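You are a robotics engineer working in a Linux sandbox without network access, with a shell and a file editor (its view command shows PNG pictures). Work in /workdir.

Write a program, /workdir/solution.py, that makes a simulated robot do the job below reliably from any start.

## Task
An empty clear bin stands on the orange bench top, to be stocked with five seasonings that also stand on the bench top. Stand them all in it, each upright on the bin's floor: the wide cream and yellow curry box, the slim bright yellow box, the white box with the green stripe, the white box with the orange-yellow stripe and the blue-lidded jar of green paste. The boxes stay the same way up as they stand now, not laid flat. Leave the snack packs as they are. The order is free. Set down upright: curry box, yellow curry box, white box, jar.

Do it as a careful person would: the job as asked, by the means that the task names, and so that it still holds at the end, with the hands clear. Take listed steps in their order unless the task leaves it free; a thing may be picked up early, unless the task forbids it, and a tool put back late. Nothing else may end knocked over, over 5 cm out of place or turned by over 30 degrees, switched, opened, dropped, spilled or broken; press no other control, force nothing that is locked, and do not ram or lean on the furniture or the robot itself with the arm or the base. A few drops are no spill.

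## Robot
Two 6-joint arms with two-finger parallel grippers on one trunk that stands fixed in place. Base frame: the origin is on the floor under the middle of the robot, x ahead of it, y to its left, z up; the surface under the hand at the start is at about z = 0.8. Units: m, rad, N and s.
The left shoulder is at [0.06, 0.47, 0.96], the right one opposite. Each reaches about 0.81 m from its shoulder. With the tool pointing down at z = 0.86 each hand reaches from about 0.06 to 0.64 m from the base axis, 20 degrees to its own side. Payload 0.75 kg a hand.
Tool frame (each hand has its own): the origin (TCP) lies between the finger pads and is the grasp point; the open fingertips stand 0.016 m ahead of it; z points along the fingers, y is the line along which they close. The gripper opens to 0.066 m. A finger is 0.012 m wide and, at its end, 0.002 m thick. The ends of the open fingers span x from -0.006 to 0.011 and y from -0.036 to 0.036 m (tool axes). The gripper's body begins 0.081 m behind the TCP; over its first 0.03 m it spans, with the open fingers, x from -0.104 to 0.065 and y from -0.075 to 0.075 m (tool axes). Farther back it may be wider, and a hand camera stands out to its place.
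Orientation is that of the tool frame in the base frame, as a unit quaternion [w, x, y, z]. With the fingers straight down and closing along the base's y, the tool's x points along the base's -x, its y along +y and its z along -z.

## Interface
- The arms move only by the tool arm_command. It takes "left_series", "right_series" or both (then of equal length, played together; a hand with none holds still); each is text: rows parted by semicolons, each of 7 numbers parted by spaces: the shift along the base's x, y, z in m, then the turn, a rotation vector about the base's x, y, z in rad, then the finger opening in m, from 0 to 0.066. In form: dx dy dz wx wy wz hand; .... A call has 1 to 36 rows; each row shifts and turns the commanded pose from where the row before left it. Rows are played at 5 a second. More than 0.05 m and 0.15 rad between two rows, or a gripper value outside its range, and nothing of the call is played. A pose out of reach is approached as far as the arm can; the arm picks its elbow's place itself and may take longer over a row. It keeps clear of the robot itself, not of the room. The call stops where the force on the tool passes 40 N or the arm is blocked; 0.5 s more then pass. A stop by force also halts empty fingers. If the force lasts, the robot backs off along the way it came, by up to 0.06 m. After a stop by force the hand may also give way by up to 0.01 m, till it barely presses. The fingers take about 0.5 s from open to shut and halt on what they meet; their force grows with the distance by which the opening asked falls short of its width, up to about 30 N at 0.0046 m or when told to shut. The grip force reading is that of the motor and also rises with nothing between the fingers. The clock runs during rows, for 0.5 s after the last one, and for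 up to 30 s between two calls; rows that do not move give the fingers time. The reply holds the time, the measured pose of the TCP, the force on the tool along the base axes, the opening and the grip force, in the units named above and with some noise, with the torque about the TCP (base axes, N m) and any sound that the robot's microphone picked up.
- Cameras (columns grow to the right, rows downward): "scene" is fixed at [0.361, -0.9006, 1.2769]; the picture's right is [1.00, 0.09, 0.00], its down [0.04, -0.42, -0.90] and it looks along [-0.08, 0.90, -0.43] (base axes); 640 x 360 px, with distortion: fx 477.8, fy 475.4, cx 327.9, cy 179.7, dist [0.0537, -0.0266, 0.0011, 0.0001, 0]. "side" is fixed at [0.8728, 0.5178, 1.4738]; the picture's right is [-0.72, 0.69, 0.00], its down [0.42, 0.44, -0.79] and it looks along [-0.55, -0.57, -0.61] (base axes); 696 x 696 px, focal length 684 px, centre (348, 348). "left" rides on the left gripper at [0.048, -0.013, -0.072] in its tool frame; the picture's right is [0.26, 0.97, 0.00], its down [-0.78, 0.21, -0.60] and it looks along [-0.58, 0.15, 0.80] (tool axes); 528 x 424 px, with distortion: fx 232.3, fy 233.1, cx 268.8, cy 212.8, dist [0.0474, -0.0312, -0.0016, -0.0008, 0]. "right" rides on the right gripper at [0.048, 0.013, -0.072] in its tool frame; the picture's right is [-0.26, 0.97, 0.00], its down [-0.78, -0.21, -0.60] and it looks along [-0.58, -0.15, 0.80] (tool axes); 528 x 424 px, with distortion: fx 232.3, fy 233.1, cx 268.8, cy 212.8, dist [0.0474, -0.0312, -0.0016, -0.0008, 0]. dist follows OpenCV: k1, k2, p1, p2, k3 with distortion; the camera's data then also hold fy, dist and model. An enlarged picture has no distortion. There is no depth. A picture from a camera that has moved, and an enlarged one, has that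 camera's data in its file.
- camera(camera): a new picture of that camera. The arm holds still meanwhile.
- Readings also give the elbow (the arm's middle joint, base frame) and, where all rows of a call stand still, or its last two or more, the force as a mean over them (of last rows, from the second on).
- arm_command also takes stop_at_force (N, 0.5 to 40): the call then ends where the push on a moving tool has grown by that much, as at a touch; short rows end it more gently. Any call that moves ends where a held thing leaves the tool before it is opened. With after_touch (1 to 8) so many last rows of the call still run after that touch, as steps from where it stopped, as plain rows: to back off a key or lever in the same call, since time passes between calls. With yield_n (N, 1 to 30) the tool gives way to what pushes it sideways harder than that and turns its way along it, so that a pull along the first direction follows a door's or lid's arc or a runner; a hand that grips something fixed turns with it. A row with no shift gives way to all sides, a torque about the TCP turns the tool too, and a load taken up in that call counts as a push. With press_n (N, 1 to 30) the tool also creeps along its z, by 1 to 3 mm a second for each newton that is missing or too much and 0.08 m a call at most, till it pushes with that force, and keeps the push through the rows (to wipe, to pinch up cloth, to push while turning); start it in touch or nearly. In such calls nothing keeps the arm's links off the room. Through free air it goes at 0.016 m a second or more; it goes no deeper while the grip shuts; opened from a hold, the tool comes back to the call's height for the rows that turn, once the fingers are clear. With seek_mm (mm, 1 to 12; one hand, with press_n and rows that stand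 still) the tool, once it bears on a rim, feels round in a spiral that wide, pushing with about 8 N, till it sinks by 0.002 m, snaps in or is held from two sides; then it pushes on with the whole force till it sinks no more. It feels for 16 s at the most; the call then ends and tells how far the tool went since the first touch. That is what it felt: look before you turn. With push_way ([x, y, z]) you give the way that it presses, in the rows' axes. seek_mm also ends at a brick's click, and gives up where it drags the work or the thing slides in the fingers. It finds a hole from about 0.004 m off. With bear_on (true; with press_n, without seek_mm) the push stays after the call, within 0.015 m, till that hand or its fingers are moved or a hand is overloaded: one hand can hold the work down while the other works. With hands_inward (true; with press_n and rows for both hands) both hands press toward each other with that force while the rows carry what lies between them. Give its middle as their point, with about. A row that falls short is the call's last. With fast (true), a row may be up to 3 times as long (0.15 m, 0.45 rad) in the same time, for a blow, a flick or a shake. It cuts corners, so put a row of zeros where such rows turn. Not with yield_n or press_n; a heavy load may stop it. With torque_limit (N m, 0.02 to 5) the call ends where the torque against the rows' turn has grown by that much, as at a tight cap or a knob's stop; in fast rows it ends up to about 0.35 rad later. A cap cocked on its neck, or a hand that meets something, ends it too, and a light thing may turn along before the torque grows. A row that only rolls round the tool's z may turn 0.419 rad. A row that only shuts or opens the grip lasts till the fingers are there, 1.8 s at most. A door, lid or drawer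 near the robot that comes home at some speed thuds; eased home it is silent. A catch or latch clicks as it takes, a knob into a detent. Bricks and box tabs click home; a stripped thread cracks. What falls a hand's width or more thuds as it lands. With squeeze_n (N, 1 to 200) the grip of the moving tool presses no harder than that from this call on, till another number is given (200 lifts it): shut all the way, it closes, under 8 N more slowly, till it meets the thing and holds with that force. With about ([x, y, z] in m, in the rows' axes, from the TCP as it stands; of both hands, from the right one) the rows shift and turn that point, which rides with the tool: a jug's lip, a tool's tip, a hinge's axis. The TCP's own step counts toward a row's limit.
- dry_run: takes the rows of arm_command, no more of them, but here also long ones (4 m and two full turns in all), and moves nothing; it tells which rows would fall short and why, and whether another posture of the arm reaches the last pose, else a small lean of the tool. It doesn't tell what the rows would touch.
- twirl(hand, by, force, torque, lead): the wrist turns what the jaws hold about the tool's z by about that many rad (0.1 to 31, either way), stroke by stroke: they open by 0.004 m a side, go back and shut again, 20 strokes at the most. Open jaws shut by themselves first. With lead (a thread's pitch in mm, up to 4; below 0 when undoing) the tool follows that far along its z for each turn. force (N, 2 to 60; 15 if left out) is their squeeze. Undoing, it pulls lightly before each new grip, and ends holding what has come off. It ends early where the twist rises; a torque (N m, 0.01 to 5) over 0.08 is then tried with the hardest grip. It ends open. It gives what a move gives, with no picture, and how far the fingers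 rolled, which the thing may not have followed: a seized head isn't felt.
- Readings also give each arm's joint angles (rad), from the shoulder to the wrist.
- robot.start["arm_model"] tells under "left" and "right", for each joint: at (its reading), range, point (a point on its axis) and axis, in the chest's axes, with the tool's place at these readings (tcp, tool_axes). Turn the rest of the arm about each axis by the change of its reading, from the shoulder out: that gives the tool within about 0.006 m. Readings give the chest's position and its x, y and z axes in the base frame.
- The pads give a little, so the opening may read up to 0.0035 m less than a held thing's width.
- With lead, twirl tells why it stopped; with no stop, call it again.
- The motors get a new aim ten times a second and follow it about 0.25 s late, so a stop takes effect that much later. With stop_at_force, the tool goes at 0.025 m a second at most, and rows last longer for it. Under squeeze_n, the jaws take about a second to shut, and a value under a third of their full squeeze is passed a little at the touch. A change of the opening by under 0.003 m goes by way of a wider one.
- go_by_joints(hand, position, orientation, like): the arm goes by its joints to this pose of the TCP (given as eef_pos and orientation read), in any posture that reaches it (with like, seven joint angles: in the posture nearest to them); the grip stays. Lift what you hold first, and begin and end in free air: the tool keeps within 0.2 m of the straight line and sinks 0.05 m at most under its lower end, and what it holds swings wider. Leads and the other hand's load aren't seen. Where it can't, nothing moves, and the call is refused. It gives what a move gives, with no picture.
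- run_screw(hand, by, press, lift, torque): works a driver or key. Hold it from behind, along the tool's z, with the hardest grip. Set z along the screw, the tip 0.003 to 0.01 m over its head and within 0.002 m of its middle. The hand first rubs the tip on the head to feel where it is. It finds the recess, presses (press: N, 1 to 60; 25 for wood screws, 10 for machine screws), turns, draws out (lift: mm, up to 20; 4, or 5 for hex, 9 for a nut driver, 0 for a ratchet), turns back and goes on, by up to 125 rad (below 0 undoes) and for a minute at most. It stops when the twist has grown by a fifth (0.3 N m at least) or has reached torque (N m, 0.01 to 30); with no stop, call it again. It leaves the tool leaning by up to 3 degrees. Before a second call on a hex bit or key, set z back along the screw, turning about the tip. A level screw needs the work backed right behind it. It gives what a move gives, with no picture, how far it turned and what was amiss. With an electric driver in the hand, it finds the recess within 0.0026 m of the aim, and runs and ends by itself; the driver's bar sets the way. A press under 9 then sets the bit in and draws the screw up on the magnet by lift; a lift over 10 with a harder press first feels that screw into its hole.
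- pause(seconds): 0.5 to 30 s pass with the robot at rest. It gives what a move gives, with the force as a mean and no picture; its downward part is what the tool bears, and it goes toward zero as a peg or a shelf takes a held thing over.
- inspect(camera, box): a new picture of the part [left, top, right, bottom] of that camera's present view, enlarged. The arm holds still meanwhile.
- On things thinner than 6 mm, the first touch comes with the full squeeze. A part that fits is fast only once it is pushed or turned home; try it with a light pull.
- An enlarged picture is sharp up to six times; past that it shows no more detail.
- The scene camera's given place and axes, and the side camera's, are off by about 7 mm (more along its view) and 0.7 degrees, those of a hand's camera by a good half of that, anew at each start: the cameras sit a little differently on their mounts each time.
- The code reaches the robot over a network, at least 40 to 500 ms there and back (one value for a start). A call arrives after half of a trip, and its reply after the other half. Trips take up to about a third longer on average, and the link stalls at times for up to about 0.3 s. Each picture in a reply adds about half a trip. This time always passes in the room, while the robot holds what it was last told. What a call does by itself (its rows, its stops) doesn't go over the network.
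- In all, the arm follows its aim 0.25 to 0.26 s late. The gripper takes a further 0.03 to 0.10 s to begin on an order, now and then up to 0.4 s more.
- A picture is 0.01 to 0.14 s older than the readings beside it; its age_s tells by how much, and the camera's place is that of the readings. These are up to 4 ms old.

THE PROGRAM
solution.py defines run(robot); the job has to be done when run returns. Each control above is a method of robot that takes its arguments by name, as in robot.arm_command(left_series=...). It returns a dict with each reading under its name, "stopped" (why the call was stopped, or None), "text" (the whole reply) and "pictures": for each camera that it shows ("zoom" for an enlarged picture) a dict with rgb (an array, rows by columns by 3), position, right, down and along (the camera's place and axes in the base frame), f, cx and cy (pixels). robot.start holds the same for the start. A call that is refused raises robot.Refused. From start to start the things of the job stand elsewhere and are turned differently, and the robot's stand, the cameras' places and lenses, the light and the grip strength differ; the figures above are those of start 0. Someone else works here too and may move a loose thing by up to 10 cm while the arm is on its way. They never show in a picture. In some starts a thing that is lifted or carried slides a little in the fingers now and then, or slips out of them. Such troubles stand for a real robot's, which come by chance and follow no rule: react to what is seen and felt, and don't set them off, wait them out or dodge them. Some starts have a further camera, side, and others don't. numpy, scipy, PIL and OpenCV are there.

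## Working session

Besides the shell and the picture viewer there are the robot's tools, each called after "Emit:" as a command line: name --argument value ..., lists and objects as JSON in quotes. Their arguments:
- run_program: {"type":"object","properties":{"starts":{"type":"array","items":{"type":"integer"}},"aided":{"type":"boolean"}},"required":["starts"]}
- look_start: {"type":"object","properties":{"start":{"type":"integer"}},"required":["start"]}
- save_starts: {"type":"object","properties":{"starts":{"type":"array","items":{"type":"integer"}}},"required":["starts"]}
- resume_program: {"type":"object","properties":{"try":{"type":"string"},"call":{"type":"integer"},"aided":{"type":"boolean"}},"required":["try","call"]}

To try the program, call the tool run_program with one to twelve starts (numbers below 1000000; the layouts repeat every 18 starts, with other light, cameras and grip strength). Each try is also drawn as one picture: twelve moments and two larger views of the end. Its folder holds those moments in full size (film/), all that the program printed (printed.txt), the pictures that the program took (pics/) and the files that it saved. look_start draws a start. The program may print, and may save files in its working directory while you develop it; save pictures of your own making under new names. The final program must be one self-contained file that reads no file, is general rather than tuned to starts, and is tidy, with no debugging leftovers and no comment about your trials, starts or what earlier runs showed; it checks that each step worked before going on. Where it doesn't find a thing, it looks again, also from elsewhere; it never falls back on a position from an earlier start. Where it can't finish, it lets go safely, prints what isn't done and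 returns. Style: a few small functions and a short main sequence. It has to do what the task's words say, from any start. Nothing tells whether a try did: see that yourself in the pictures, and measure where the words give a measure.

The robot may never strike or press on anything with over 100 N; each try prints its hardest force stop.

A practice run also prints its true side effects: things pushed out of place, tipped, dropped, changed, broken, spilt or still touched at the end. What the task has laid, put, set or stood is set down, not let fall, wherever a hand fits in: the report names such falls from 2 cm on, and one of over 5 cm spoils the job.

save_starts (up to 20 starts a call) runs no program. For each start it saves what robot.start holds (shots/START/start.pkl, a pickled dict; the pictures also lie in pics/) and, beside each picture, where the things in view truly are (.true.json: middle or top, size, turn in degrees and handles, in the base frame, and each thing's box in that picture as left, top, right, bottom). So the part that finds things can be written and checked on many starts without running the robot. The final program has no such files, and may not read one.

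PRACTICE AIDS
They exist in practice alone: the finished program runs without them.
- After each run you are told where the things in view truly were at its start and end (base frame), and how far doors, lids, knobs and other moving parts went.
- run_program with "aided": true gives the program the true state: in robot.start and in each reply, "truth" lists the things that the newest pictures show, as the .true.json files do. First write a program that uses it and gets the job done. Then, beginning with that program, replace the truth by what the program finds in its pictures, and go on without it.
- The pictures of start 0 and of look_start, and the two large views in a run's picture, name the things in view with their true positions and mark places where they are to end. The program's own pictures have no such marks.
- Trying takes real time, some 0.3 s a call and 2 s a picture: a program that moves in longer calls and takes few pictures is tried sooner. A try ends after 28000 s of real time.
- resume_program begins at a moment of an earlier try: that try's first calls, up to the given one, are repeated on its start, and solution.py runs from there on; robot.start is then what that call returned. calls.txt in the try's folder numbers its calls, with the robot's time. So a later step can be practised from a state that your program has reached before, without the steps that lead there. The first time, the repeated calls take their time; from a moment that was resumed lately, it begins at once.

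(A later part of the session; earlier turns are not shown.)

```bash
cd /workdir; ls; ls dev runs; cat dev/p1_see.py
```

```text
dev
pics
runs
shots
solution.py
start0
dev:
c0.png
c1.png
c10.png
c4.png
calib.py
calib0.pkl
calib1.pkl
calib10.pkl
calib4.pkl
errmodel.py
hands.png
kin.py
lay.py
m.png
m2.png
mont.py
motion_part.py
o0.txt
o1.txt
o4.txt
p1_see.py
p2_arm.py
scenes0.png
scenes1.png
show.py
sides.png
test_plan.py
test_see.py
tips.py
track.py
v0_24.png
v0_4.png
v4_0.png
v4_23.png
v4_31.png
v4_4.png

runs:
003_start0
004_start0
004_start1
004_start10
004_start4
"""Stand five seasonings upright in the clear bin.

The hand cameras find the things by fitting their known shapes to edges in the pictures. The same
fits measure how far each arm truly is from its readings, and every move is corrected by that.
"""
import copy
import itertools
from collections import namedtuple

import cv2
import numpy as np
from scipy.spatial.transform import Rotation as Rot

BENCH = 0.8                              # height of the bench top
BIN_SIZE = (0.238, 0.275, 0.1)           # between the middles of the walls, and up to the rim
FLOOR = BENCH + 0.004                    # height of the bin's floor
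LID = (0.0255, 0.015)                    # radius and height of the jar's lid
GOODS = {                                # length, thickness, height; blue/green ratio of the top
    "curry box": ((0.125, 0.027, 0.072), (0.44, 0.74)),
    "first white box": ((0.105, 0.030, 0.070), (0.78, 1.15)),
    "second white box": ((0.105, 0.030, 0.070), (0.78, 1.15)),
    "slim yellow box": ((0.045, 0.030, 0.115), (0.0, 0.48)),
    "jar": ((0.062, 0.062, 0.122), (1.25, 9.0)),
}
WORK_AREA = ((0.14, 0.72), (-0.62, 0.60))
UP = np.array([0.0, 0.0, 1.0])
OPEN = 0.066

# Spreads of what is estimated, each as turns (rad) and then shifts (m).
ARM_SPREAD = [0.02] * 3 + [0.05] * 3 + [0.005] * 3 + [0.008] * 3 + [0.001] * 3
PICTURE_SPREAD = [0.003] * 3 + [0.001] * 3
FOUND_SPREAD = [0.004, 0.004, 0.15, 0.04, 0.04, 0.001]
CREEP_SPREAD = [0.0, 0.0, 0.005, 0.0005, 0.0005, 0.0]


def turn_z(angle):
    return Rot.from_rotvec(np.multiply.outer(angle, UP))


def ramp(value, low, high):
    return np.clip((value - low) / (high - low), 0, 1)


# ---------------------------------------------------------------- shapes

def prism_edges(corners, low, high, step, uprights=True):
    """Points on a prism's edges, as rows of: point, tangent, normals of the two faces there."""
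    rows = []
    corners = np.c_[corners, np.zeros(len(corners))]
    ways = np.roll(corners, -1, axis=0) - corners
    normals = np.cross(ways, UP) / np.linalg.norm(ways, axis=1, keepdims=True)
    for i, (corner, way) in enumerate(zip(corners, ways)):
        edges = [(corner + high * UP, way, UP), (corner + low * UP, way, -UP)]
        if uprights:
            edges.append((corner + low * UP, (high - low) * UP, normals[i - 1]))
        for start, along, other in edges:
            length = np.linalg.norm(along)
            count = max(1, round(length / step))
            rows += [[start + along * (k + 0.5) / count, along / length, normals[i], other]
                     for k in range(count)]
    return np.array(rows)


class Thing:
    """A thing of the job. Its origin is the middle of its foot; pos is None while it is lost."""

    def __init__(self, name, size, tint, slot):
        self.name, self.size, self.tint = name, np.array(size), tint
        self.slot = np.arange(slot, slot + 6)
        self.pos, self.rot = None, Rot.identity()
        if name == "jar":
            angles = np.linspace(0, 2 * np.pi, 28, endpoint=False)
            corners = LID[0] * np.c_[np.cos(angles), np.sin(angles)]
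            self.edges = prism_edges(corners, size[2] - LID[1], size[2], 0.01, uprights=False)
        else:
            corners = np.array([[1, -1], [1, 1], [-1, 1], [-1, -1]]) * self.size[:2] / 2
            foot, step = (FLOOR - BENCH, 0.014) if name == "bin" else (0, 0.007)
            self.edges = prism_edges(corners, foot, size[2], step)
        rim = self.edges[self.edges[:, 3, 2] > 0.5]
        self.top = np.vstack([rim[::2, 0] - 0.005 * rim[::2, 2], [size[2] * UP]])

    @property
    def yaw(self):
        return self.rot.as_euler("ZYX")[0]

    def on_outline(self, eye):
        """Which edge points lie on the outline, for eyes given in the thing's own frame."""
        sight = eye[..., None, :] - self.edges[:, 0]
        first, second = ((sight * self.edges[:, k]).sum(-1) > 0 for k in (2, 3))
        return (first != second) | (self.name == "bin")


# ---------------------------------------------------------------- pictures

class View:
    """One picture of a hand camera, with colour ratios that do not depend on shade."""

    def __init__(self, hand, picture):
        self.hand, self.error_map = hand, hand.error_map
        self.read_pos, self.read_rot = hand.read_pos, hand.read_rot
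        self.focal = np.array([picture["f"], picture.get("fy", picture["f"])])
        self.centre = np.array([picture["cx"], picture["cy"]])
        lens = np.vstack([np.c_[np.diag(self.focal), self.centre], UP])
        rgb = cv2.undistort(picture["rgb"], lens, np.array(picture.get("dist", np.zeros(5)), float))
        rgb = cv2.GaussianBlur(rgb.astype(np.float32), (0, 0), 0.7) + 5
        self.red, green, blue = cv2.split(rgb)
        self.pale = np.clip(green / self.red, 0.35, 1.05)      # about 0.45 on the orange bench
        self.blue = 2 * blue / rgb.sum(2)
        self.tint = blue / green
        self.orange = ramp(self.pale, 0.8, 0.7) * ramp(self.red, 70, 90)
        self.light = rgb.max(2) / np.average(self.red + 1, weights=self.orange + 1e-6)
        self.clear = 1 - cv2.dilate(np.float32(self.light < 0.36), np.ones((5, 5)))
        self.likenesses = {}
        axes = Rot.from_matrix(np.array([picture[k] for k in ("right", "down", "along")]).T)
        self.mount_rot = self.read_rot.inv() * axes
        self.mount_pos = self.read_rot.inv().apply(picture["position"] - self.read_pos)
        self.aim(np.zeros(6))

    def aim(self, slack):
        """Place the camera by the arm's known errors and a further error of this picture alone."""
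        error = self.error_map @ self.hand.errors + slack
        self.tool_pos = self.read_pos + error[3:]
        self.tool_rot = Rot.from_rotvec(error[:3]) * self.read_rot
        self.eye = self.tool_pos + self.tool_rot.apply(self.mount_pos + self.hand.camera_shift)
        self.axes = (self.tool_rot * self.mount_rot).as_matrix()

    def project(self, points):
        local = (points - self.eye) @ self.axes
        return local[..., :2] / np.maximum(local[..., 2:], 0.005) * self.focal + self.centre

    def at_pixels(self, image, pixels):
        grid = pixels.reshape(len(pixels), -1, 2).astype(np.float32)
        return cv2.remap(image, grid, None, cv2.INTER_LINEAR).reshape(pixels.shape[:-1])

    def at(self, image, points):
        return self.at_pixels(image, self.project(points))

    def likeness(self, thing):
        """How well each pixel has the colour of the thing's top, or of the bin's thin edges."""
        if thing.tint not in self.likenesses:
            if thing.name == "bin":
                ground = cv2.morphologyEx(self.pale, cv2.MORPH_OPEN, np.ones((9, 9)))
                lines = ramp(self.pale - ground, 0.04, 0.14) * ramp(ground, 0.85, 0.7) * self.clear
                like = cv2.GaussianBlur(cv2.dilate(lines, np.ones((5, 5))), (0, 0), 2.5)
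            else:
                low, high = thing.tint
                like = (ramp(self.pale, 0.72, 0.86) * ramp(self.light, 0.45, 0.6)
                        * ramp(self.tint, low - 0.06, low + 0.02) * ramp(self.tint, high + 0.06, high - 0.02))
            self.likenesses[thing.tint] = np.float32(like)
        return self.likenesses[thing.tint]

    def outline_image(self, thing):
        """An image in which the thing is brighter than what lies behind it."""
        if thing.name == "jar":
            return self.blue
        return 0.5 * self.likeness(thing) if thing is self.hand.held else self.pale

    def match_edges(self, thing, span):
        """For each outline point in sight: place, pixels per metre, pixels to its edge, contrast."""
        edges = thing.edges[thing.on_outline(thing.rot.inv().apply(self.eye - thing.pos))]
        points = thing.pos + thing.rot.apply(edges[:, 0])
        pixels = self.project(points)
        slopes = np.stack([(self.project(points + 1e-4 * e) - pixels) / 1e-4 for e in np.eye(3)], 1)
        along, outward = (np.einsum("ni,nij->nj", thing.rot.apply(way), slopes)
                          for way in (edges[:, 1], edges[:, 2] + edges[:, 3]))
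        across = along[:, ::-1] * [1, -1] / (np.linalg.norm(along, axis=1, keepdims=True) + 1e-9)
        across *= np.where((across * outward).sum(1, keepdims=True) < 0, -1, 1)
        steps = np.arange(-span - 3, span + 3.1, 0.5)
        line = pixels[:, None] + steps[:, None] * across[:, None]
        profile = self.at_pixels(self.outline_image(thing), line)
        if thing.name == "bin":
            contrast = 1.5 * (profile[:, 6:-6] - np.maximum(profile[:, :-12], profile[:, 12:]))
        else:
            contrast = profile[:, 3:-9] - profile[:, 9:-3]
        steps, clear = steps[6:-6], self.at_pixels(self.clear, line[:, 6:-6]) > 0.9
        contrast *= clear
        peak = steps[(contrast * np.exp(-0.5 * (steps / span) ** 2)).argmax(1)]
        near = np.maximum(contrast, 0) ** 4 * (abs(steps - peak[:, None]) <= 1.5)
        offsets = near @ steps / (near.sum(1) + 1e-12)
        seen = clear[:, 2 * span]
        gains = np.einsum("nij,nj->ni", slopes, across)
        return points[seen], gains[seen], offsets[seen], near.max(1)[seen] ** 0.25, seen.mean()

    def evidence(self, thing):
        """The share of the outline in sight, the share of that on edges, and the top's likeness."""
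        _, _, offsets, contrast, in_sight = self.match_edges(thing, 3)
        if len(offsets) < 8:
            return 0.0, 0.0, 0.0
        support = np.mean((abs(offsets) < 1.5) & (contrast > 0.09))
        if thing.name == "bin":
            return in_sight, support, 1.0
        top = thing.pos + thing.rot.apply(thing.top)
        clear = self.at(self.clear, top).sum()
        return in_sight, support, self.at(self.likeness(thing), top).sum() / max(clear, 3)

    def guesses(self, thing, count, within):
        """The best few upright poses within that range of its last place, as rows of x, y and yaw."""
        like = self.likeness(thing)
        step, turns = {"bin": (0.012, 45), "jar": (0.005, 1)}.get(thing.name, (0.005, 24))
        spots = np.stack(np.meshgrid(*(np.arange(*r, step) for r in WORK_AREA), BENCH), -1).reshape(-1, 3)
        keep = np.linalg.norm(spots - self.eye, axis=1) < 0.7
        if thing.pos is not None:
            keep &= np.linalg.norm(spots - thing.pos, axis=1) < within
        if thing.name == "bin":
            keep &= (abs(spots[:, 1]) < 0.35) & (abs(spots[:, 0] - 0.42) < 0.22)
        else:
            ring = spots[:, None] + turn_z(np.arange(12) * np.pi / 6).apply([0.045, 0, 0])
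            keep &= self.at(cv2.blur(like, (3, 3)), spots + thing.size[2] * UP) > 0.6
            keep &= self.at(self.orange, ring).mean(1) > 0.2
        spots = spots[keep]
        if not len(spots):
            return []
        yaws = np.arange(turns) * np.pi / turns
        scores = np.array([self.rate(thing, like, spots, turn_z(yaw)) for yaw in yaws])
        found = []
        while len(found) < count and scores.max() > 0.2:
            turn, spot = np.unravel_index(scores.argmax(), scores.shape)
            found.append([*spots[spot, :2], yaws[turn]])
            scores[np.ix_(abs(np.sin(yaws - yaws[turn])) < 0.4,
                          np.linalg.norm(spots - spots[spot], axis=1) < 0.025)] = 0
        return found

    def rate(self, thing, like, spots, rot):
        """A rough score of the thing standing at each of the spots."""
        edges = thing.edges[::2] if thing.name != "jar" else thing.edges[::3]
        points = spots[:, None] + rot.apply(edges[:, 0])
        if thing.name == "bin":
            return self.at(like, points).mean(1) * 2
        outline = thing.on_outline(rot.inv().apply(self.eye - spots))[:, ::3 if thing.name == "jar" else 2]
        margin = 0.004 * rot.apply(edges[:, 2] + edges[:, 3])
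        image = self.outline_image(thing)
        step = ramp(self.at(image, points - margin) - self.at(image, points + margin), 0.03, 0.25)
        step *= self.at(self.clear, points + margin)
        top = self.at(like, spots[:, None] + rot.apply(thing.top)).mean(1)
        return top * (step * outline).sum(1) / outline.sum(1)


def find_camera_shift(views):
    """How far the camera sits off its mount, from where the open fingertips show in its pictures."""
    red = np.max([view.red for view in views], axis=0)
    view, rays = views[0], []
    for side in (-1, 1):
        tip = view.tool_pos + view.tool_rot.apply([0.007, side * 0.0335, 0.014])
        corner = view.project(tip).astype(int) - 35
        patch = cv2.resize(red[corner[1]:, corner[0]:][:70, :70], None, fx=4, fy=4)
        dark = patch < 0.7 * np.percentile(patch, 3) + 0.3 * np.percentile(patch, 90)
        _, labels, stats, _ = cv2.connectedComponentsWithStats(dark.astype(np.uint8))
        if len(stats) < 2:
            return None
        pixels = np.argwhere(labels == 1 + stats[1:, cv2.CC_STAT_AREA].argmax())[:, ::-1]
        reach = pixels @ [-side, -1]
        pixel = corner + (pixels[reach >= reach.max() - 2].mean(0) + 0.5) / 4 - 0.5
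        rays.append(view.mount_rot.apply([*(pixel - view.centre) / view.focal, 1]))
    depths, misfit = np.linalg.lstsq(np.c_[-rays[0], rays[1]], [0, 0.067, 0], rcond=None)[:2]
    shift = [0.007, 0, 0.014] - view.mount_pos - depths @ rays / 2
    return shift if np.linalg.norm(shift) < 0.014 and misfit[0] < 0.003 ** 2 else None


# ---------------------------------------------------------------- what is known

class World:
    """The poses of the things and the errors of both arms, with their joint covariance."""

    def __init__(self, robot):
        self.hands = [Hand(robot, "left", 6), Hand(robot, "right", 21)]
        self.bin = Thing("bin", BIN_SIZE, None, 36)
        self.goods = [Thing(name, *GOODS[name], 42 + 6 * i) for i, name in enumerate(GOODS)]
        self.cov = np.diag(np.square(PICTURE_SPREAD + 2 * ARM_SPREAD + 6 * FOUND_SPREAD))

    def reset(self, slot, spread):
        self.cov[slot] = self.cov[:, slot] = 0
        self.cov[slot, slot] = np.square(spread)

    def put(self, thing, x, y, yaw):
        """Begin anew with the thing standing about there."""
        inside = thing is not self.bin and self.depth_in_bin(np.array([x, y, BENCH])) > 0
        thing.pos, thing.rot = np.array([x, y, FLOOR if inside else BENCH]), turn_z(yaw)
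        self.reset(thing.slot, FOUND_SPREAD)

    def depth_in_bin(self, points):
        """How far inside the bin's walls the points lie, seen from above."""
        if self.bin.pos is None:
            return -1.0
        local = (points - self.bin.pos) @ self.bin.rot.as_matrix()
        return (self.bin.size[:2] / 2 - abs(local[..., :2])).min(-1)

    def fit(self, view, things, spans, keep=True):
        """Move the camera and the things till their outlines lie on the picture's edges."""
        self.reset(np.arange(6), PICTURE_SPREAD)
        hand, state = view.hand, np.zeros(len(self.cov))
        errors, poses = hand.errors, [(thing.pos, thing.rot) for thing in things]
        view.aim(state[:6])
        for span in spans:
            rows, offsets, weights = [], [], []
            for thing in things:
                points, gains, offset, contrast, _ = view.match_edges(thing, span)
                row = np.zeros((len(points), len(state)))
                row[:, :6] = -np.c_[np.cross(points - view.tool_pos, gains), gains]
                row[:, hand.slot] = row[:, :6] @ view.error_map
                row[:, thing.slot] = np.c_[np.cross(points - thing.pos, gains), gains]
                rows.append(row), offsets.append(offset), weights.append(ramp(contrast, 0.06, 0.2))
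            rows, weights = np.vstack(rows), np.concatenate(weights)
            wanted = np.concatenate(offsets) + rows @ state
            for tolerance in span * np.array([1, 0.6, 0.4, 0.4]):
                trust = weights / (1 + ((wanted - rows @ state) / tolerance) ** 2) ** 2
                cov = np.linalg.solve(np.eye(len(state)) + self.cov @ (rows.T * trust) @ rows, self.cov)
                state = cov @ (rows.T @ (trust * wanted))
            hand.errors = errors + state[hand.slot]
            view.aim(state[:6])
            for thing, (pos, rot) in zip(things, poses):
                thing.pos = pos + state[thing.slot[3:]]
                thing.rot = Rot.from_rotvec(state[thing.slot[:3]]) * rot
        if not keep:
            hand.errors = errors
            return
        self.cov = (cov + cov.T) / 2
        for other in self.hands:
            if other is not hand:
                other.errors = other.errors + state[other.slot]
        for thing in self.standing():
            if thing not in things:
                thing.pos = thing.pos + state[thing.slot[3:]]
                thing.rot = Rot.from_rotvec(state[thing.slot[:3]]) * thing.rot

    def standing(self):
        held = [hand.held for hand in self.hands]
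        return [t for t in self.goods + [self.bin] if t.pos is not None and t not in held]

    def try_out(self, view, thing, spans):
        """Fit a copy of the thing, changing nothing; give the copy and the evidence for it."""
        trial = copy.copy(thing)
        self.fit(view, [trial], spans, keep=False)
        evidence = view.evidence(trial)
        view.aim(np.zeros(6))
        return trial, evidence

    def search(self, view, thing, taken, within):
        """The rough pose at which this picture clearly shows the thing, apart from the taken places."""
        best, best_support, cov = None, 0.66, self.cov
        for guess in view.guesses(thing, 5, within):
            trial, self.cov = copy.copy(thing), cov.copy()
            self.put(trial, *guess)
            trial, (in_sight, support, colour) = self.try_out(view, trial, (8, 6, 4, 3, 2, 2))
            free = thing is self.bin or all(np.linalg.norm(trial.pos - t.pos) > 0.04 for t in taken)
            near = np.linalg.norm(trial.pos[:2] - guess[:2]) < 0.03
            if free and near and in_sight > 0.65 and colour > 0.8 and support > best_support:
                best, best_support = guess, support
        self.cov = cov
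        return best

    def observe(self, view):
        """Update everything from one picture, and return the things that it shows."""
        seen, missing = [], []
        for thing in self.standing():
            self.cov[thing.slot, thing.slot] += np.square(CREEP_SPREAD)
            _, (in_sight, support, colour) = self.try_out(view, thing, (8, 5, 3, 2))
            if in_sight > 0.3 and support > 0.55 and colour > 0.7:
                seen.append(thing)
            elif in_sight > 0.8 and np.linalg.norm(thing.pos - view.eye) < 0.55:
                missing.append(thing)
        held = [hand.held for hand in self.hands]
        for thing in sorted(self.goods + [self.bin], key=lambda t: t not in missing):
            if thing not in seen + held:
                taken = [t for t in self.standing() if t not in missing + [thing, self.bin]]
                guess = self.search(view, thing, taken + [t for t in missing if t in seen], 0.14)
                if guess:
                    self.put(thing, *guess)
                    seen.append(thing)
        if seen:
            self.fit(view, seen, (8, 6, 4, 3, 2, 2))
        return seen
```

```bash
cd /workdir; cat dev/p2_arm.py; cat dev/test_plan.py; cat dev/test_see.py; cat dev/mont.py; cat solution.py
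```

```text
# ---------------------------------------------------------------- the arms

UPPER_ARM, FOREARM, WRIST_TO_TCP = 0.306, 0.3, 0.2
REACH = 0.59                             # shoulder to wrist, with the elbow still a little bent


class Interrupted(Exception):
    """A move ended early: by force, or because the held thing left the fingers."""


def tool_rot(heading, lean):
    """Fingers down, leaning ahead along the heading and closing across it."""
    return turn_z(heading) * Rot.from_euler("y", np.pi - lean)


class Hand:
    """One arm: its readings, the errors between them and its true pose, and its moves."""

    def __init__(self, robot, name, slot):
        self.robot, self.name, self.slot = robot, name, np.arange(slot, slot + 15)
        self.side = 1 if name == "left" else -1
        self.model = robot.start["arm_model"][name]
        self.errors, self.camera_shift = np.zeros(15), np.zeros(3)
        self.held, self.opening = None, OPEN
        self.read(robot.start)

    def read(self, reply):
        """Take in a reply. error_map gives the tool's turn and shift per unit of each error:
        six joint offsets, a shift of the base, and a turn and a shift of the tool."""
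        self.read_pos = np.array(reply[self.name + "_eef_pos"])
        self.read_rot = Rot.from_quat(np.roll(reply[self.name + "_orientation"], -1))
        self.gap = reply[self.name + "_finger_gap"]
        turns = np.subtract(reply[self.name + "_joint angles"], self.model["at"])
        rot, shift, axes, points = np.eye(3), np.zeros(3), [], []
        for axis, point, turn in zip(self.model["axis"], self.model["point"], turns):
            if any(axis):
                axes.append(rot @ axis)
                points.append(rot @ point + shift)
                step = Rot.from_rotvec(np.multiply(axis, turn)).as_matrix()
                rot, shift = rot @ step, shift + rot @ (point - step @ point)
        levers = rot @ self.model["tcp"] + shift - np.array(points)
        self.error_map = np.c_[np.r_[np.transpose(axes), np.cross(axes, levers).T], np.eye(6)[:, 3:],
                               np.kron(np.eye(2), self.read_rot.as_matrix())]

    @property
    def pose(self):
        error = self.error_map @ self.errors
        return self.read_pos + error[3:], Rot.from_rotvec(error[:3]) * self.read_rot

    @property
    def shoulder(self):
        return self.robot.start["chest position"] + self.errors[6:9] + self.model["point"][1]

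    def azimuth(self, pos):
        return np.arctan2((pos - self.shoulder)[..., 1], (pos - self.shoulder)[..., 0])

    def stretch(self, pos, rot):
        return np.linalg.norm(pos - rot.apply(WRIST_TO_TCP * UP) - self.shoulder, axis=-1)

    def strain(self, pos, rot):
        """A cost for tool poses near the limits of the arm; from 1 on they are not to be used."""
        wrist = pos - rot.apply(WRIST_TO_TCP * UP)
        stretch = self.stretch(pos, rot)
        bend = (stretch ** 2 + FOREARM ** 2 - UPPER_ARM ** 2) / (2 * stretch * FOREARM)
        dip = np.arccos(np.minimum(bend, 1)) - np.arcsin((wrist - self.shoulder)[..., 2] / stretch)
        forearm = Rot.from_euler("ZY", np.stack([self.azimuth(wrist), dip], -1))
        twist, pitch, roll = (forearm.inv() * rot * Rot.from_euler("y", -np.pi / 2)).as_euler("XYX").T
        excess = [(stretch - 0.565) / (REACH - 0.565), (0.28 - stretch) / 0.09, (0.7 - pitch) / 0.35,
                  (pitch - 1.8) / 0.25, (abs(twist) - 1.0) / 0.8, (abs(roll) - 1.6) / 1.2]
        return (np.maximum(excess, 0) ** 3).sum(0)

    def within_reach(self, pos, rot):
        """The orientation, leaned away from the shoulder as far as it takes to reach pos."""
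        axis = turn_z(self.azimuth(pos)).apply([0, -1, 0])
        leaned = Rot.from_rotvec(np.outer(np.arange(0, 0.8, 0.01), axis)) * rot
        return leaned[int(np.maximum(self.stretch(pos, leaned), REACH).argmin())]

    def between(self, start, end, shares):
        """Poses along a straight line, with the heading going the way that the wrist can roll."""
        angles = []
        for pos, rot in (start, end):
            euler = (rot * tool_rot(0, 0).inv()).as_euler("ZYX")
            euler[0] -= 2 * np.pi * np.round((euler[0] - self.azimuth(pos)) / (2 * np.pi))
            angles.append(euler)
        return [(start[0] + share * (end[0] - start[0]),
                 Rot.from_euler("ZYX", angles[0] + share * (angles[1] - angles[0])) * tool_rot(0, 0))
                for share in shares]

    def play(self, rows):
        text = ";".join(" ".join(f"{value:.5f}" for value in (*row, self.opening)) for row in rows)
        reply = self.robot.arm_command(**{self.name + "_series": text})
        self.read(reply)
        if reply["stopped"]:
            raise Interrupted(reply["stopped"])

    def set_opening(self, opening):
        self.opening = opening
        self.play(np.zeros((3, 6)))

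    def step_to(self, pos, rot, pace=0.03):
        """Shift and turn the command by what the true pose lacks of this one."""
        now_pos, now_rot = self.pose
        shift, turn = pos - now_pos, (rot * now_rot.inv()).as_rotvec()
        count = 1 + int(max(np.linalg.norm(shift) / pace, np.linalg.norm(turn) / (4 * pace)))
        self.play([np.r_[shift, turn] / count] * count)

    def move(self, pos, rot, leg=0.1, tolerance=0.006, pace=0.03):
        """Go there leg by leg, making up after each for what the soft joints lag or sag."""
        start = self.pose
        turn = sum((b[1] * a[1].inv()).magnitude() for a, b in
                   itertools.pairwise(self.between(start, (pos, rot), (0, 0.5, 1))))
        count = 1 + int(max(np.linalg.norm(pos - start[0]) / leg, turn / 0.6))
        for way_pos, way_rot in self.between(start, (pos, rot), np.arange(1, count + 1) / count):
            rot = self.within_reach(way_pos, way_rot)
            self.step_to(way_pos, rot, pace)
        for _ in range(6):
            now_pos, now_rot = self.pose
            if max(np.linalg.norm(pos - now_pos), 0.1 * (rot * now_rot.inv()).magnitude()) < tolerance:
                break
            self.step_to(pos, rot, pace)

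    def rise(self, height):
        pos, rot = self.pose
        if pos[2] < height - 0.005:
            self.move(np.r_[pos[:2], height], rot, leg=0.05, tolerance=0.012)

    def travel(self, pos, rot, height):
        """Go there without passing under that height on the way."""
        self.rise(height)
        self.move(np.r_[pos[:2], max(pos[2], height)], rot)
        if pos[2] < height:
            self.move(pos, rot, leg=0.04)

    def look(self):
        self.play(np.zeros((1, 6)))
        return View(self, self.robot.camera(camera=self.name)["pictures"][self.name])


# ---------------------------------------------------------------- planning

Grip = namedtuple("Grip", "lean depth back turn")     # TCP under the top and behind the middle
Move = namedtuple("Move", "thing hand grip pick_heading spot heading cost")


def grips_of(thing):
    leans = np.radians([0, 10, 20, 30, 40, 50])
    if thing.name == "jar":
        return [Grip(lean, 0.009, 0, 0) for lean in leans]
    if thing.size[0] < OPEN:
        return [Grip(*grip) for grip in itertools.product(leans, (0.026, 0.014), [0], (0, np.pi / 2))]
    return [Grip(*grip) for grip in itertools.product(leans[:4], (0.024, 0.012), (0, 0.02), [0])]


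def grip_width(thing, grip):
    return 2 * LID[0] if thing.name == "jar" else thing.size[0 if grip.turn else 1]


def grip_opening(thing, grip):
    return min(OPEN, grip_width(thing, grip) + 0.024)


def grip_pose(thing, grip, foot, heading):
    """The tool's pose when it holds the thing standing on that foot point."""
    offset = turn_z(heading).apply([-grip.back, 0, thing.size[2] - grip.depth])
    return foot + offset, tool_rot(heading, grip.lean)


def gripper_points(opening):
    """Points on the outside of the fingers, their rail and the two cameras, in the tool's frame."""
    points = []
    for z, half_width, thickness in ((0.016, 0.008, 0.003), (0, 0.012, 0.011), (-0.016, 0.017, 0.019),
                                     (-0.034, 0.022, 0.028), (-0.055, 0.028, 0.034)):
        points += itertools.product(0.002 + np.array([-1, 0, 1]) * half_width,
                                    np.array([-1, 1]) * (opening / 2 + thickness), [z])
    points += itertools.product((-0.034, 0, 0.034), np.linspace(-0.075, 0.075, 7), [-0.081])
    points += itertools.product((-0.104, -0.08, -0.056), (-0.024, 0, 0.024), [-0.085])
    points += itertools.product([0.05], (-0.024, 0, 0.024), [-0.068])
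    points += itertools.product([0.066], (-0.024, 0, 0.024), [-0.08])
    return np.array(points)


def foot_points(thing):
    if thing.name == "jar":
        return turn_z(np.arange(12) * np.pi / 6).apply([thing.size[0] / 2, 0, 0])
    grid = itertools.product(np.linspace(-0.5, 0.5, 2 + int(thing.size[0] / 0.025)), (-0.5, 0.5), [0])
    return np.array(list(grid)) * thing.size


def distance_to(points, thing, foot, yaw):
    """From points to the thing standing there; below zero inside it."""
    local = (points - foot) @ turn_z(yaw).as_matrix()
    if thing.name == "jar":
        aside = np.hypot(local[..., 0], local[..., 1]) - thing.size[0] / 2
    else:
        aside = corner_distance(abs(local[..., 0]) - thing.size[0] / 2, abs(local[..., 1]) - thing.size[1] / 2)
    return corner_distance(aside, local[..., 2] - thing.size[2])


def corner_distance(a, b):
    return np.where((a > 0) & (b > 0), np.hypot(a, b), np.maximum(a, b))


def crowding(clearance):
    """A cost for passing close to something; from 1 on it is too close."""
    return np.maximum((0.026 - clearance) / 0.021, 0) ** 3


def clearance(world, points, inside, others):
    """The least distance from each set of points to the bin's walls and the other things."""
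    aside = world.depth_in_bin(points) * (1 if inside else -1) - 0.003
    distances = [corner_distance(aside, points[..., 2] - BENCH - BIN_SIZE[2])]
    distances += [distance_to(points, other, other.pos, other.yaw) for other in others]
    return np.min(distances, axis=(0, -1))


def reach_cost(hand, thing, pos, rot):
    """The strain at a grip pose, and a cost for having to lean the thing to lift it over the rim."""
    lifted = pos + (BIN_SIZE[2] + 0.03) * UP
    return hand.strain(pos, rot) + np.maximum((hand.stretch(lifted, rot) - REACH) / 0.055, 0) ** 2


def best_pick(world, thing, hand, grip, others):
    """The cost and the heading of the best way to take the thing with this grip."""
    count = 12 if thing.name == "jar" else 2
    headings = thing.yaw + grip.turn + np.arange(count) * 2 * np.pi / count
    pos, rot = grip_pose(thing, grip, thing.pos, headings)
    points = pos[:, None] + gripper_points(grip_opening(thing, grip)) @ rot.inv().as_matrix()
    room = clearance(world, points, world.depth_in_bin(thing.pos) > 0, others)
    costs = reach_cost(hand, thing, pos, rot) + 0.5 * crowding(room)
    costs += 0.02 * (1 - np.cos(headings - hand.azimuth(pos))) + ramp(points[..., 0].max(1), 0.72, 0.8)
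    return costs.min(), headings[costs.argmin()]


def placed_points(thing, grip, heading):
    """Points of the gripper and of the thing that it sets down, from that thing's foot."""
    pos, rot = grip_pose(thing, grip, np.zeros(3), heading)
    return np.vstack([pos + rot.apply(gripper_points(grip_opening(thing, grip))),
                      turn_z(heading - grip.turn).apply(foot_points(thing))])


def moves_for(world, thing, others, picks):
    """For each spot and heading in the bin, the cheapest of the picks that can put the thing there."""
    grid = itertools.product(np.arange(-7, 8) * 0.012, np.arange(-8, 9) * 0.0125, [FLOOR - BENCH])
    spots = world.bin.pos + world.bin.rot.apply(list(grid))
    inside = [other for other in others if world.depth_in_bin(other.pos) > -0.12]
    moves, count = [], 8 if thing.name == "jar" else 4
    for heading in world.bin.yaw + np.arange(count) * 2 * np.pi / count:
        best = {}
        for hand, grip, pick_cost, pick_heading in picks:
            costs = pick_cost + reach_cost(hand, thing, *grip_pose(thing, grip, spots, heading))
            useful = np.flatnonzero(costs < [best[i].cost if i in best else 2 for i in range(len(spots))])
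            points = spots[useful, None] + placed_points(thing, grip, heading)
            for i, cost in zip(useful, costs[useful] + crowding(clearance(world, points, True, inside))):
                if cost < (best[i].cost if i in best else 2):
                    best[i] = Move(thing, hand, grip, pick_heading, spots[i], heading, cost)
        moves += best.values()
    return moves


def picks_for(world, thing, others):
    picks = []
    for hand, grip in itertools.product(world.hands, grips_of(thing)):
        cost, heading = best_pick(world, thing, hand, grip, others)
        cost += 0.12 * grip.lean + 6 * grip.back + 6 * (0.026 - grip.depth) + 0.03 * grip.turn
        if cost < 1.5:
            picks.append((hand, grip, cost, heading))
    return sorted(picks, key=lambda pick: pick[2])


def plan(world, todo, first_picks=None):
    """Moves that put all these things into the bin in this order, so that each leaves the rest room."""
    options = []
    for i, thing in enumerate(todo):
        others = [t for t in world.standing() if t not in todo[:i + 1] and t is not world.bin]
        picks = first_picks if i == 0 and first_picks else picks_for(world, thing, others)
        moves = moves_for(world, thing, [t for t in others if t not in todo], picks)
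        if moves:
            points = np.float32([m.spot + placed_points(thing, m.grip, m.heading) for m in moves])
            options.append((moves, np.array([m.cost for m in moves]), np.array([m.spot for m in moves]), points))
        elif i == 0:
            return None
    random, clashes = np.random.default_rng(0), {}

    def clash(level, earlier, index):
        if (level, earlier, index) not in clashes:
            move = options[earlier][0][index]
            room = distance_to(options[level][3], move.thing, move.spot, move.heading - move.grip.turn)
            clashes[level, earlier, index] = crowding(room.min(1))
        return clashes[level, earlier, index]

    best, best_total = None, np.inf
    for trial in range(60):
        chosen, total = [], 0
        for level, (_, costs, spots, _) in enumerate(options):
            costs = costs + sum(clash(level, *earlier) for earlier in enumerate(chosen))
            pull = random.normal(size=3) * 3 * (trial > 0 and level < len(options) - 1)
            chosen.append(int((costs + spots @ pull).argmin()))
            total += costs[chosen[-1]] + costs[chosen[-1]] ** 2
        if total < best_total:
            best, best_total = [options[level][0][i] for level, i in enumerate(chosen)], total
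    return best
import os;os.environ['OMP_NUM_THREADS']=os.environ['OPENBLAS_NUM_THREADS']='1'
import sys,pickle,time,types,json,glob,warnings
exec(open('dev/p1_see.py').read()+open('dev/p2_arm.py').read())
NM={'curry box':'curry box','first white box':'five-spice box','second white box':'ginger powder box','slim yellow box':'wasabi box','jar':'chive paste jar','bin':'empty bin'}
def world_of(s):
    st=pickle.load(open(f'shots/{s}/start.pkl','rb'));T={}
    for f in glob.glob(f'shots/{s}/pics/*.true.json'): T.update({t['name']:t for t in json.load(open(f))['things'] if 'centre' in t})
    W=World(types.SimpleNamespace(start=st))
    for t in [W.bin]+W.goods: c=T[NM[t.name]];W.put(t,*c['centre'][:2],np.radians(c['yaw']))
    return W
if __name__=='__main__':
  for s in map(int,sys.argv[1:]):
    W=world_of(s);t0=time.time();out=[];todo=list(W.goods)
    while todo:
        P=plan(W,todo)
        if not P: out.append('FAIL '+todo[0].name);todo.pop(0);continue
        m=P[0];others=[t for t in W.goods if t is not m.thing]
        room=clearance(W,(m.spot+placed_points(m.thing,m.grip,m.heading))[None],True,others)[0]
        p,R=grip_pose(m.thing,m.grip,m.spot,m.heading)
        out.append('%s %s l%d d%d b%d c%.2f rm%d r%d'%(m.thing.name[:2],m.hand.name[0],round(np.degrees(m.grip.lean)),m.grip.depth*1e3,m.grip.back*1e3,m.cost,room*1e3,m.hand.stretch(p,R)*1e3))
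        W.put(m.thing,*m.spot[:2],m.heading-m.grip.turn);todo.remove(m.thing)
    print(s,'%.0fs'%(time.time()-t0),'|'.join(out),flush=True)
import os;os.environ['OMP_NUM_THREADS']=os.environ['OPENBLAS_NUM_THREADS']='1'
import sys;sys.path.insert(0,'dev')
import pickle,time,types
from p1_see import *
from mont import *
cv2.setNumThreads(1)
NM={'curry box':['curry box'],'first white box':['five-spice box','ginger powder box'],'second white box':['five-spice box','ginger powder box'],'slim yellow box':['wasabi box'],'jar':['chive paste jar'],'bin':['empty bin']}
def err(t,T):
    c=min((T[n] for n in NM[t.name] if n in T),key=lambda c:np.linalg.norm(t.pos[:2]-c['centre'][:2]))
    d=(t.pos[:2]-c['centre'][:2])*1000;y=(np.degrees(t.yaw)-c['yaw']+90)%180-90
    return '%s(%d,%d,%s)'%(t.name[:2],*d.round(),'' if t.name=='jar' else round(y))
s=int(sys.argv[1])
st=pickle.load(open(f'shots/{s}/start.pkl','rb'));L=pickle.load(open(f'runs/004_start{s}/log.pkl','rb'))
W=World(types.SimpleNamespace(start=st));H={h.name:h for h in W.hands};T={}
for l in L[::-1]: T.update({t['name']:t for t in l['truth'] if 'centre' in t})
for h in W.hands:
    vs=[]
    for l in L:
        if l['hand']==h.name and l['r'][h.name+'_finger_gap']>.06 and len(vs)<3: h.read(l['r']);vs.append(View(h,l['pic']))
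    h.camera_shift=find_camera_shift(vs);print('shift',(h.camera_shift*1000).round(1))
for i,l in enumerate(L):
    T.update({t['name']:t for t in l['truth'] if 'centre' in t})
    h=H[l['hand']];h.read(l['r']);t0=time.time();v=View(h,l['pic']);seen,miss=W.observe(v)
    print(i,h.name[0],l['tag'][:9],'%.1fs'%(time.time()-t0),' '.join(err(t,T) for t in seen),'MISS' if miss else '',*[m.name[:2] for m in miss])
    if str(i) in sys.argv[2:]: cv2.imwrite(f'dev/v{s}_{i}.png',overlay(l['pic'],v,seen+miss)[...,::-1])
    if len(sys.argv)>2 and i>=max(map(int,sys.argv[2:])): break
import cv2,numpy as np
def montage(ims,path,cols=4,scale=1.0,tags=None):
    out=[]
    for i,im in enumerate(ims):
        im=np.ascontiguousarray(im[...,::-1]) if im.ndim==3 else cv2.cvtColor(im,cv2.COLOR_GRAY2BGR)
        if scale!=1: im=cv2.resize(im,None,fx=scale,fy=scale,interpolation=cv2.INTER_AREA)
        if out and im.shape!=out[0].shape: im=cv2.resize(im,out[0].shape[1::-1],interpolation=cv2.INTER_AREA)
        if tags: cv2.putText(im,str(tags[i]),(4,im.shape[0]-6),0,.45,(0,255,255),1,cv2.LINE_AA)
        out.append(im)
    while len(out)%cols: out.append(np.zeros_like(out[0]))
    cv2.imwrite(path,np.vstack([np.hstack(out[i:i+cols]) for i in range(0,len(out),cols)]))
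def overlay(pic,v,things,sc=1.5,rows=300):
    K=np.array([[pic['f'],0,pic['cx']],[0,pic['fy'],pic['cy']],[0,0,1]])
    im=cv2.resize(cv2.undistort(pic['rgb'],K,np.array(pic['dist'],float)),None,fx=sc,fy=sc,interpolation=cv2.INTER_CUBIC)
    for t in things:
        if t.pos is None: continue
        e=t.edges[t.on_outline(t.rot.inv().apply(v.eye-t.pos))]
        U=v.project(t.pos+t.rot.apply(e[:,0]))
        for u in U:
            if abs(u).max()<2000: cv2.circle(im,tuple(int(a) for a in ((u+.5)*sc-.5)*4),4,(0,255,255) if 'second' not in t.name else (255,0,255),-1,cv2.LINE_AA,2)
    return im[:int(rows*sc)]
import numpy as np, pickle, time, os
from scipy.spatial.transform import Rotation as Rot
FLIP=Rot.from_euler('y',np.pi)
SH={'left':np.array([.06,.47,.96]),'right':np.array([.06,-.47,.96])}
def tool(heading,lean,side=0): return Rot.from_euler('ZYX',[heading,-lean,side])*FLIP
def pose(r,h):
    return np.array(r[h+'_eef_pos']),Rot.from_quat(r[h+'_orientation'],scalar_first=True)
def wrap(a): return (a+np.pi)%(2*np.pi)-np.pi
def reach(h,p,R): return np.linalg.norm(p-R.apply([0,0,.2])-SH[h])
class Arm:
    def __init__(s,robot,h):
        s.robot,s.h=robot,h; s.p,s.R=pose(robot.start,h); s.gap=.066; s.r=robot.start
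    def angles(s,p,R):
        e=(R*FLIP.inv()).as_euler('ZYX'); d=p-SH[s.h]; az=np.arctan2(d[1],d[0]); e[0]=az+wrap(e[0]-az); return e
    def go(s,p,R,gap=None,step=.04,turn=.13,**k):
        p=np.array(p,float)
        if gap is not None: s.gap=gap
        e0,e1=s.angles(s.p,s.R),s.angles(p,R)
        w0,w1=s.p-s.R.apply([0,0,.2]),p-R.apply([0,0,.2])
        n=int(max((np.linalg.norm(w1-w0)+.2*np.linalg.norm(R.apply([0,0,1])-s.R.apply([0,0,1])))/step,np.linalg.norm(e1-e0)/turn))+1
        t=np.linspace(0,1,n+1)[:,None]
        Rs=Rot.from_euler('ZYX',e0+t*(e1-e0))*FLIP
        ps=w0+t*(w1-w0)+Rs.apply([0,0,.2])
        rows=np.c_[np.diff(ps,axis=0),(Rs[1:]*Rs[:-1].inv()).as_rotvec(),np.full(n,s.gap)]
        for i in range(0,n,36):
            s.r=s.robot.arm_command(**{s.h+'_series':';'.join(' '.join('%.5f'%v for v in row) for row in rows[i:i+36])},**k)
        s.p,s.R=p,R
        pm,Rm=pose(s.r,s.h)
        print(s.h,n,'t',s.r['time'],'reach %.3f'%reach(s.h,p,R),'err',np.round((pm-p)*1000,1),np.round((Rm*R.inv()).as_rotvec(degrees=True),1),s.r[s.h+'_wrist_force'],s.r[s.h+'_finger_gap'],s.r['stopped'],[l for l in s.r['text'].split('\n') if not l.startswith(('time','left_','right_','chest')) and 'joints allow' not in l])
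        if s.r['stopped'] or np.linalg.norm(pm-p)>.03: s.p,s.R=pm,Rm
        return s.r
def run(robot):
    LOG=[]
    A={h:Arm(robot,h) for h in SH}
    T={t['name']:t for t in robot.start['truth'] if 'centre' in t}
    D=np.radians
    def shot(h,tag,zoom=False):
        r=robot.pause(seconds=.5)
        c=robot.camera(camera=h)
        LOG.append(dict(hand=h,tag=tag,r={k:v for k,v in r.items() if k!='text'},pic=c['pictures'][h],truth=c['truth']))
    for h,s in(('left',1),('right',-1)):
        A[h].go([.22,s*.42,1.18],tool(0,0))
    B=np.array(T['empty bin']['centre'])
    for h,s in(('left',1),('right',-1)):
        a=A[h]
        shot(h,'park open')
        a.go([.22,s*.3,1.2],tool(0,D(10)),0); shot(h,'survey1')
        a.go([.36,s*.3,1.18],tool(0,D(10)),0); shot(h,'survey2')
        a.go([.36,s*.3,1.18],tool(0,D(10)),.066); shot(h,'survey2 open')
        a.go([.28,s*.12,1.15],tool(-s*D(55),D(15)),0); shot(h,'bin1')
        a.go([.28,s*.12,1.15],tool(-s*D(55),D(15)),.066); shot(h,'bin1 open')
        az=np.arctan2(*(B-SH[h])[1::-1]); u=np.array([np.cos(az),np.sin(az),0])
        for r,z,l,dh in((.48,1.08,0,0),(.52,1.0,0,.6),(.52,1.0,0,-.6),(.6,1.02,25,0),(.62,1.03,45,-s*.5)):
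            p=SH[h]+r*u;p[2]=z
            a.go(p,tool(az+dh,D(l)),.066); shot(h,'bin r%.2f l%d'%(r,l))
        for n in (('curry box','wasabi box','chive paste jar') if h=='left' else ('five-spice box','ginger powder box')):
            t=T[n];c=np.array(t['centre']);az=np.arctan2(*(c-SH[h])[1::-1])
            hd=az if 'jar' in n else az+wrap(2*(D(t['yaw'])-az))/2
            for l,d in((0,.12),(25,.11),(10,.07)):
                R=tool(hd,D(l)); p=np.array([c[0],c[1],t['foot_top_z'][1]])-R.apply([0,0,d])
                if reach(h,p,R)>.59: continue
                if l==0 or a.p[2]<1.0 and np.linalg.norm(a.p-p)>.1:
                    q=a.p.copy();q[2]=max(q[2],1.0)
                    if reach(h,q,a.R)<.595: a.go(q,a.R)
                a.go(p,R); shot(h,n+' l%d'%l)
        q=a.p.copy();q[2]=max(q[2],1.0)
        if reach(h,q,a.R)<.595: a.go(q,a.R)
        a.go([.22,s*.42,1.18],tool(0,0))
    r=robot.inspect(camera='scene',box=[0,0,640,360])
    pickle.dump(LOG,open('log.pkl','wb'))
```

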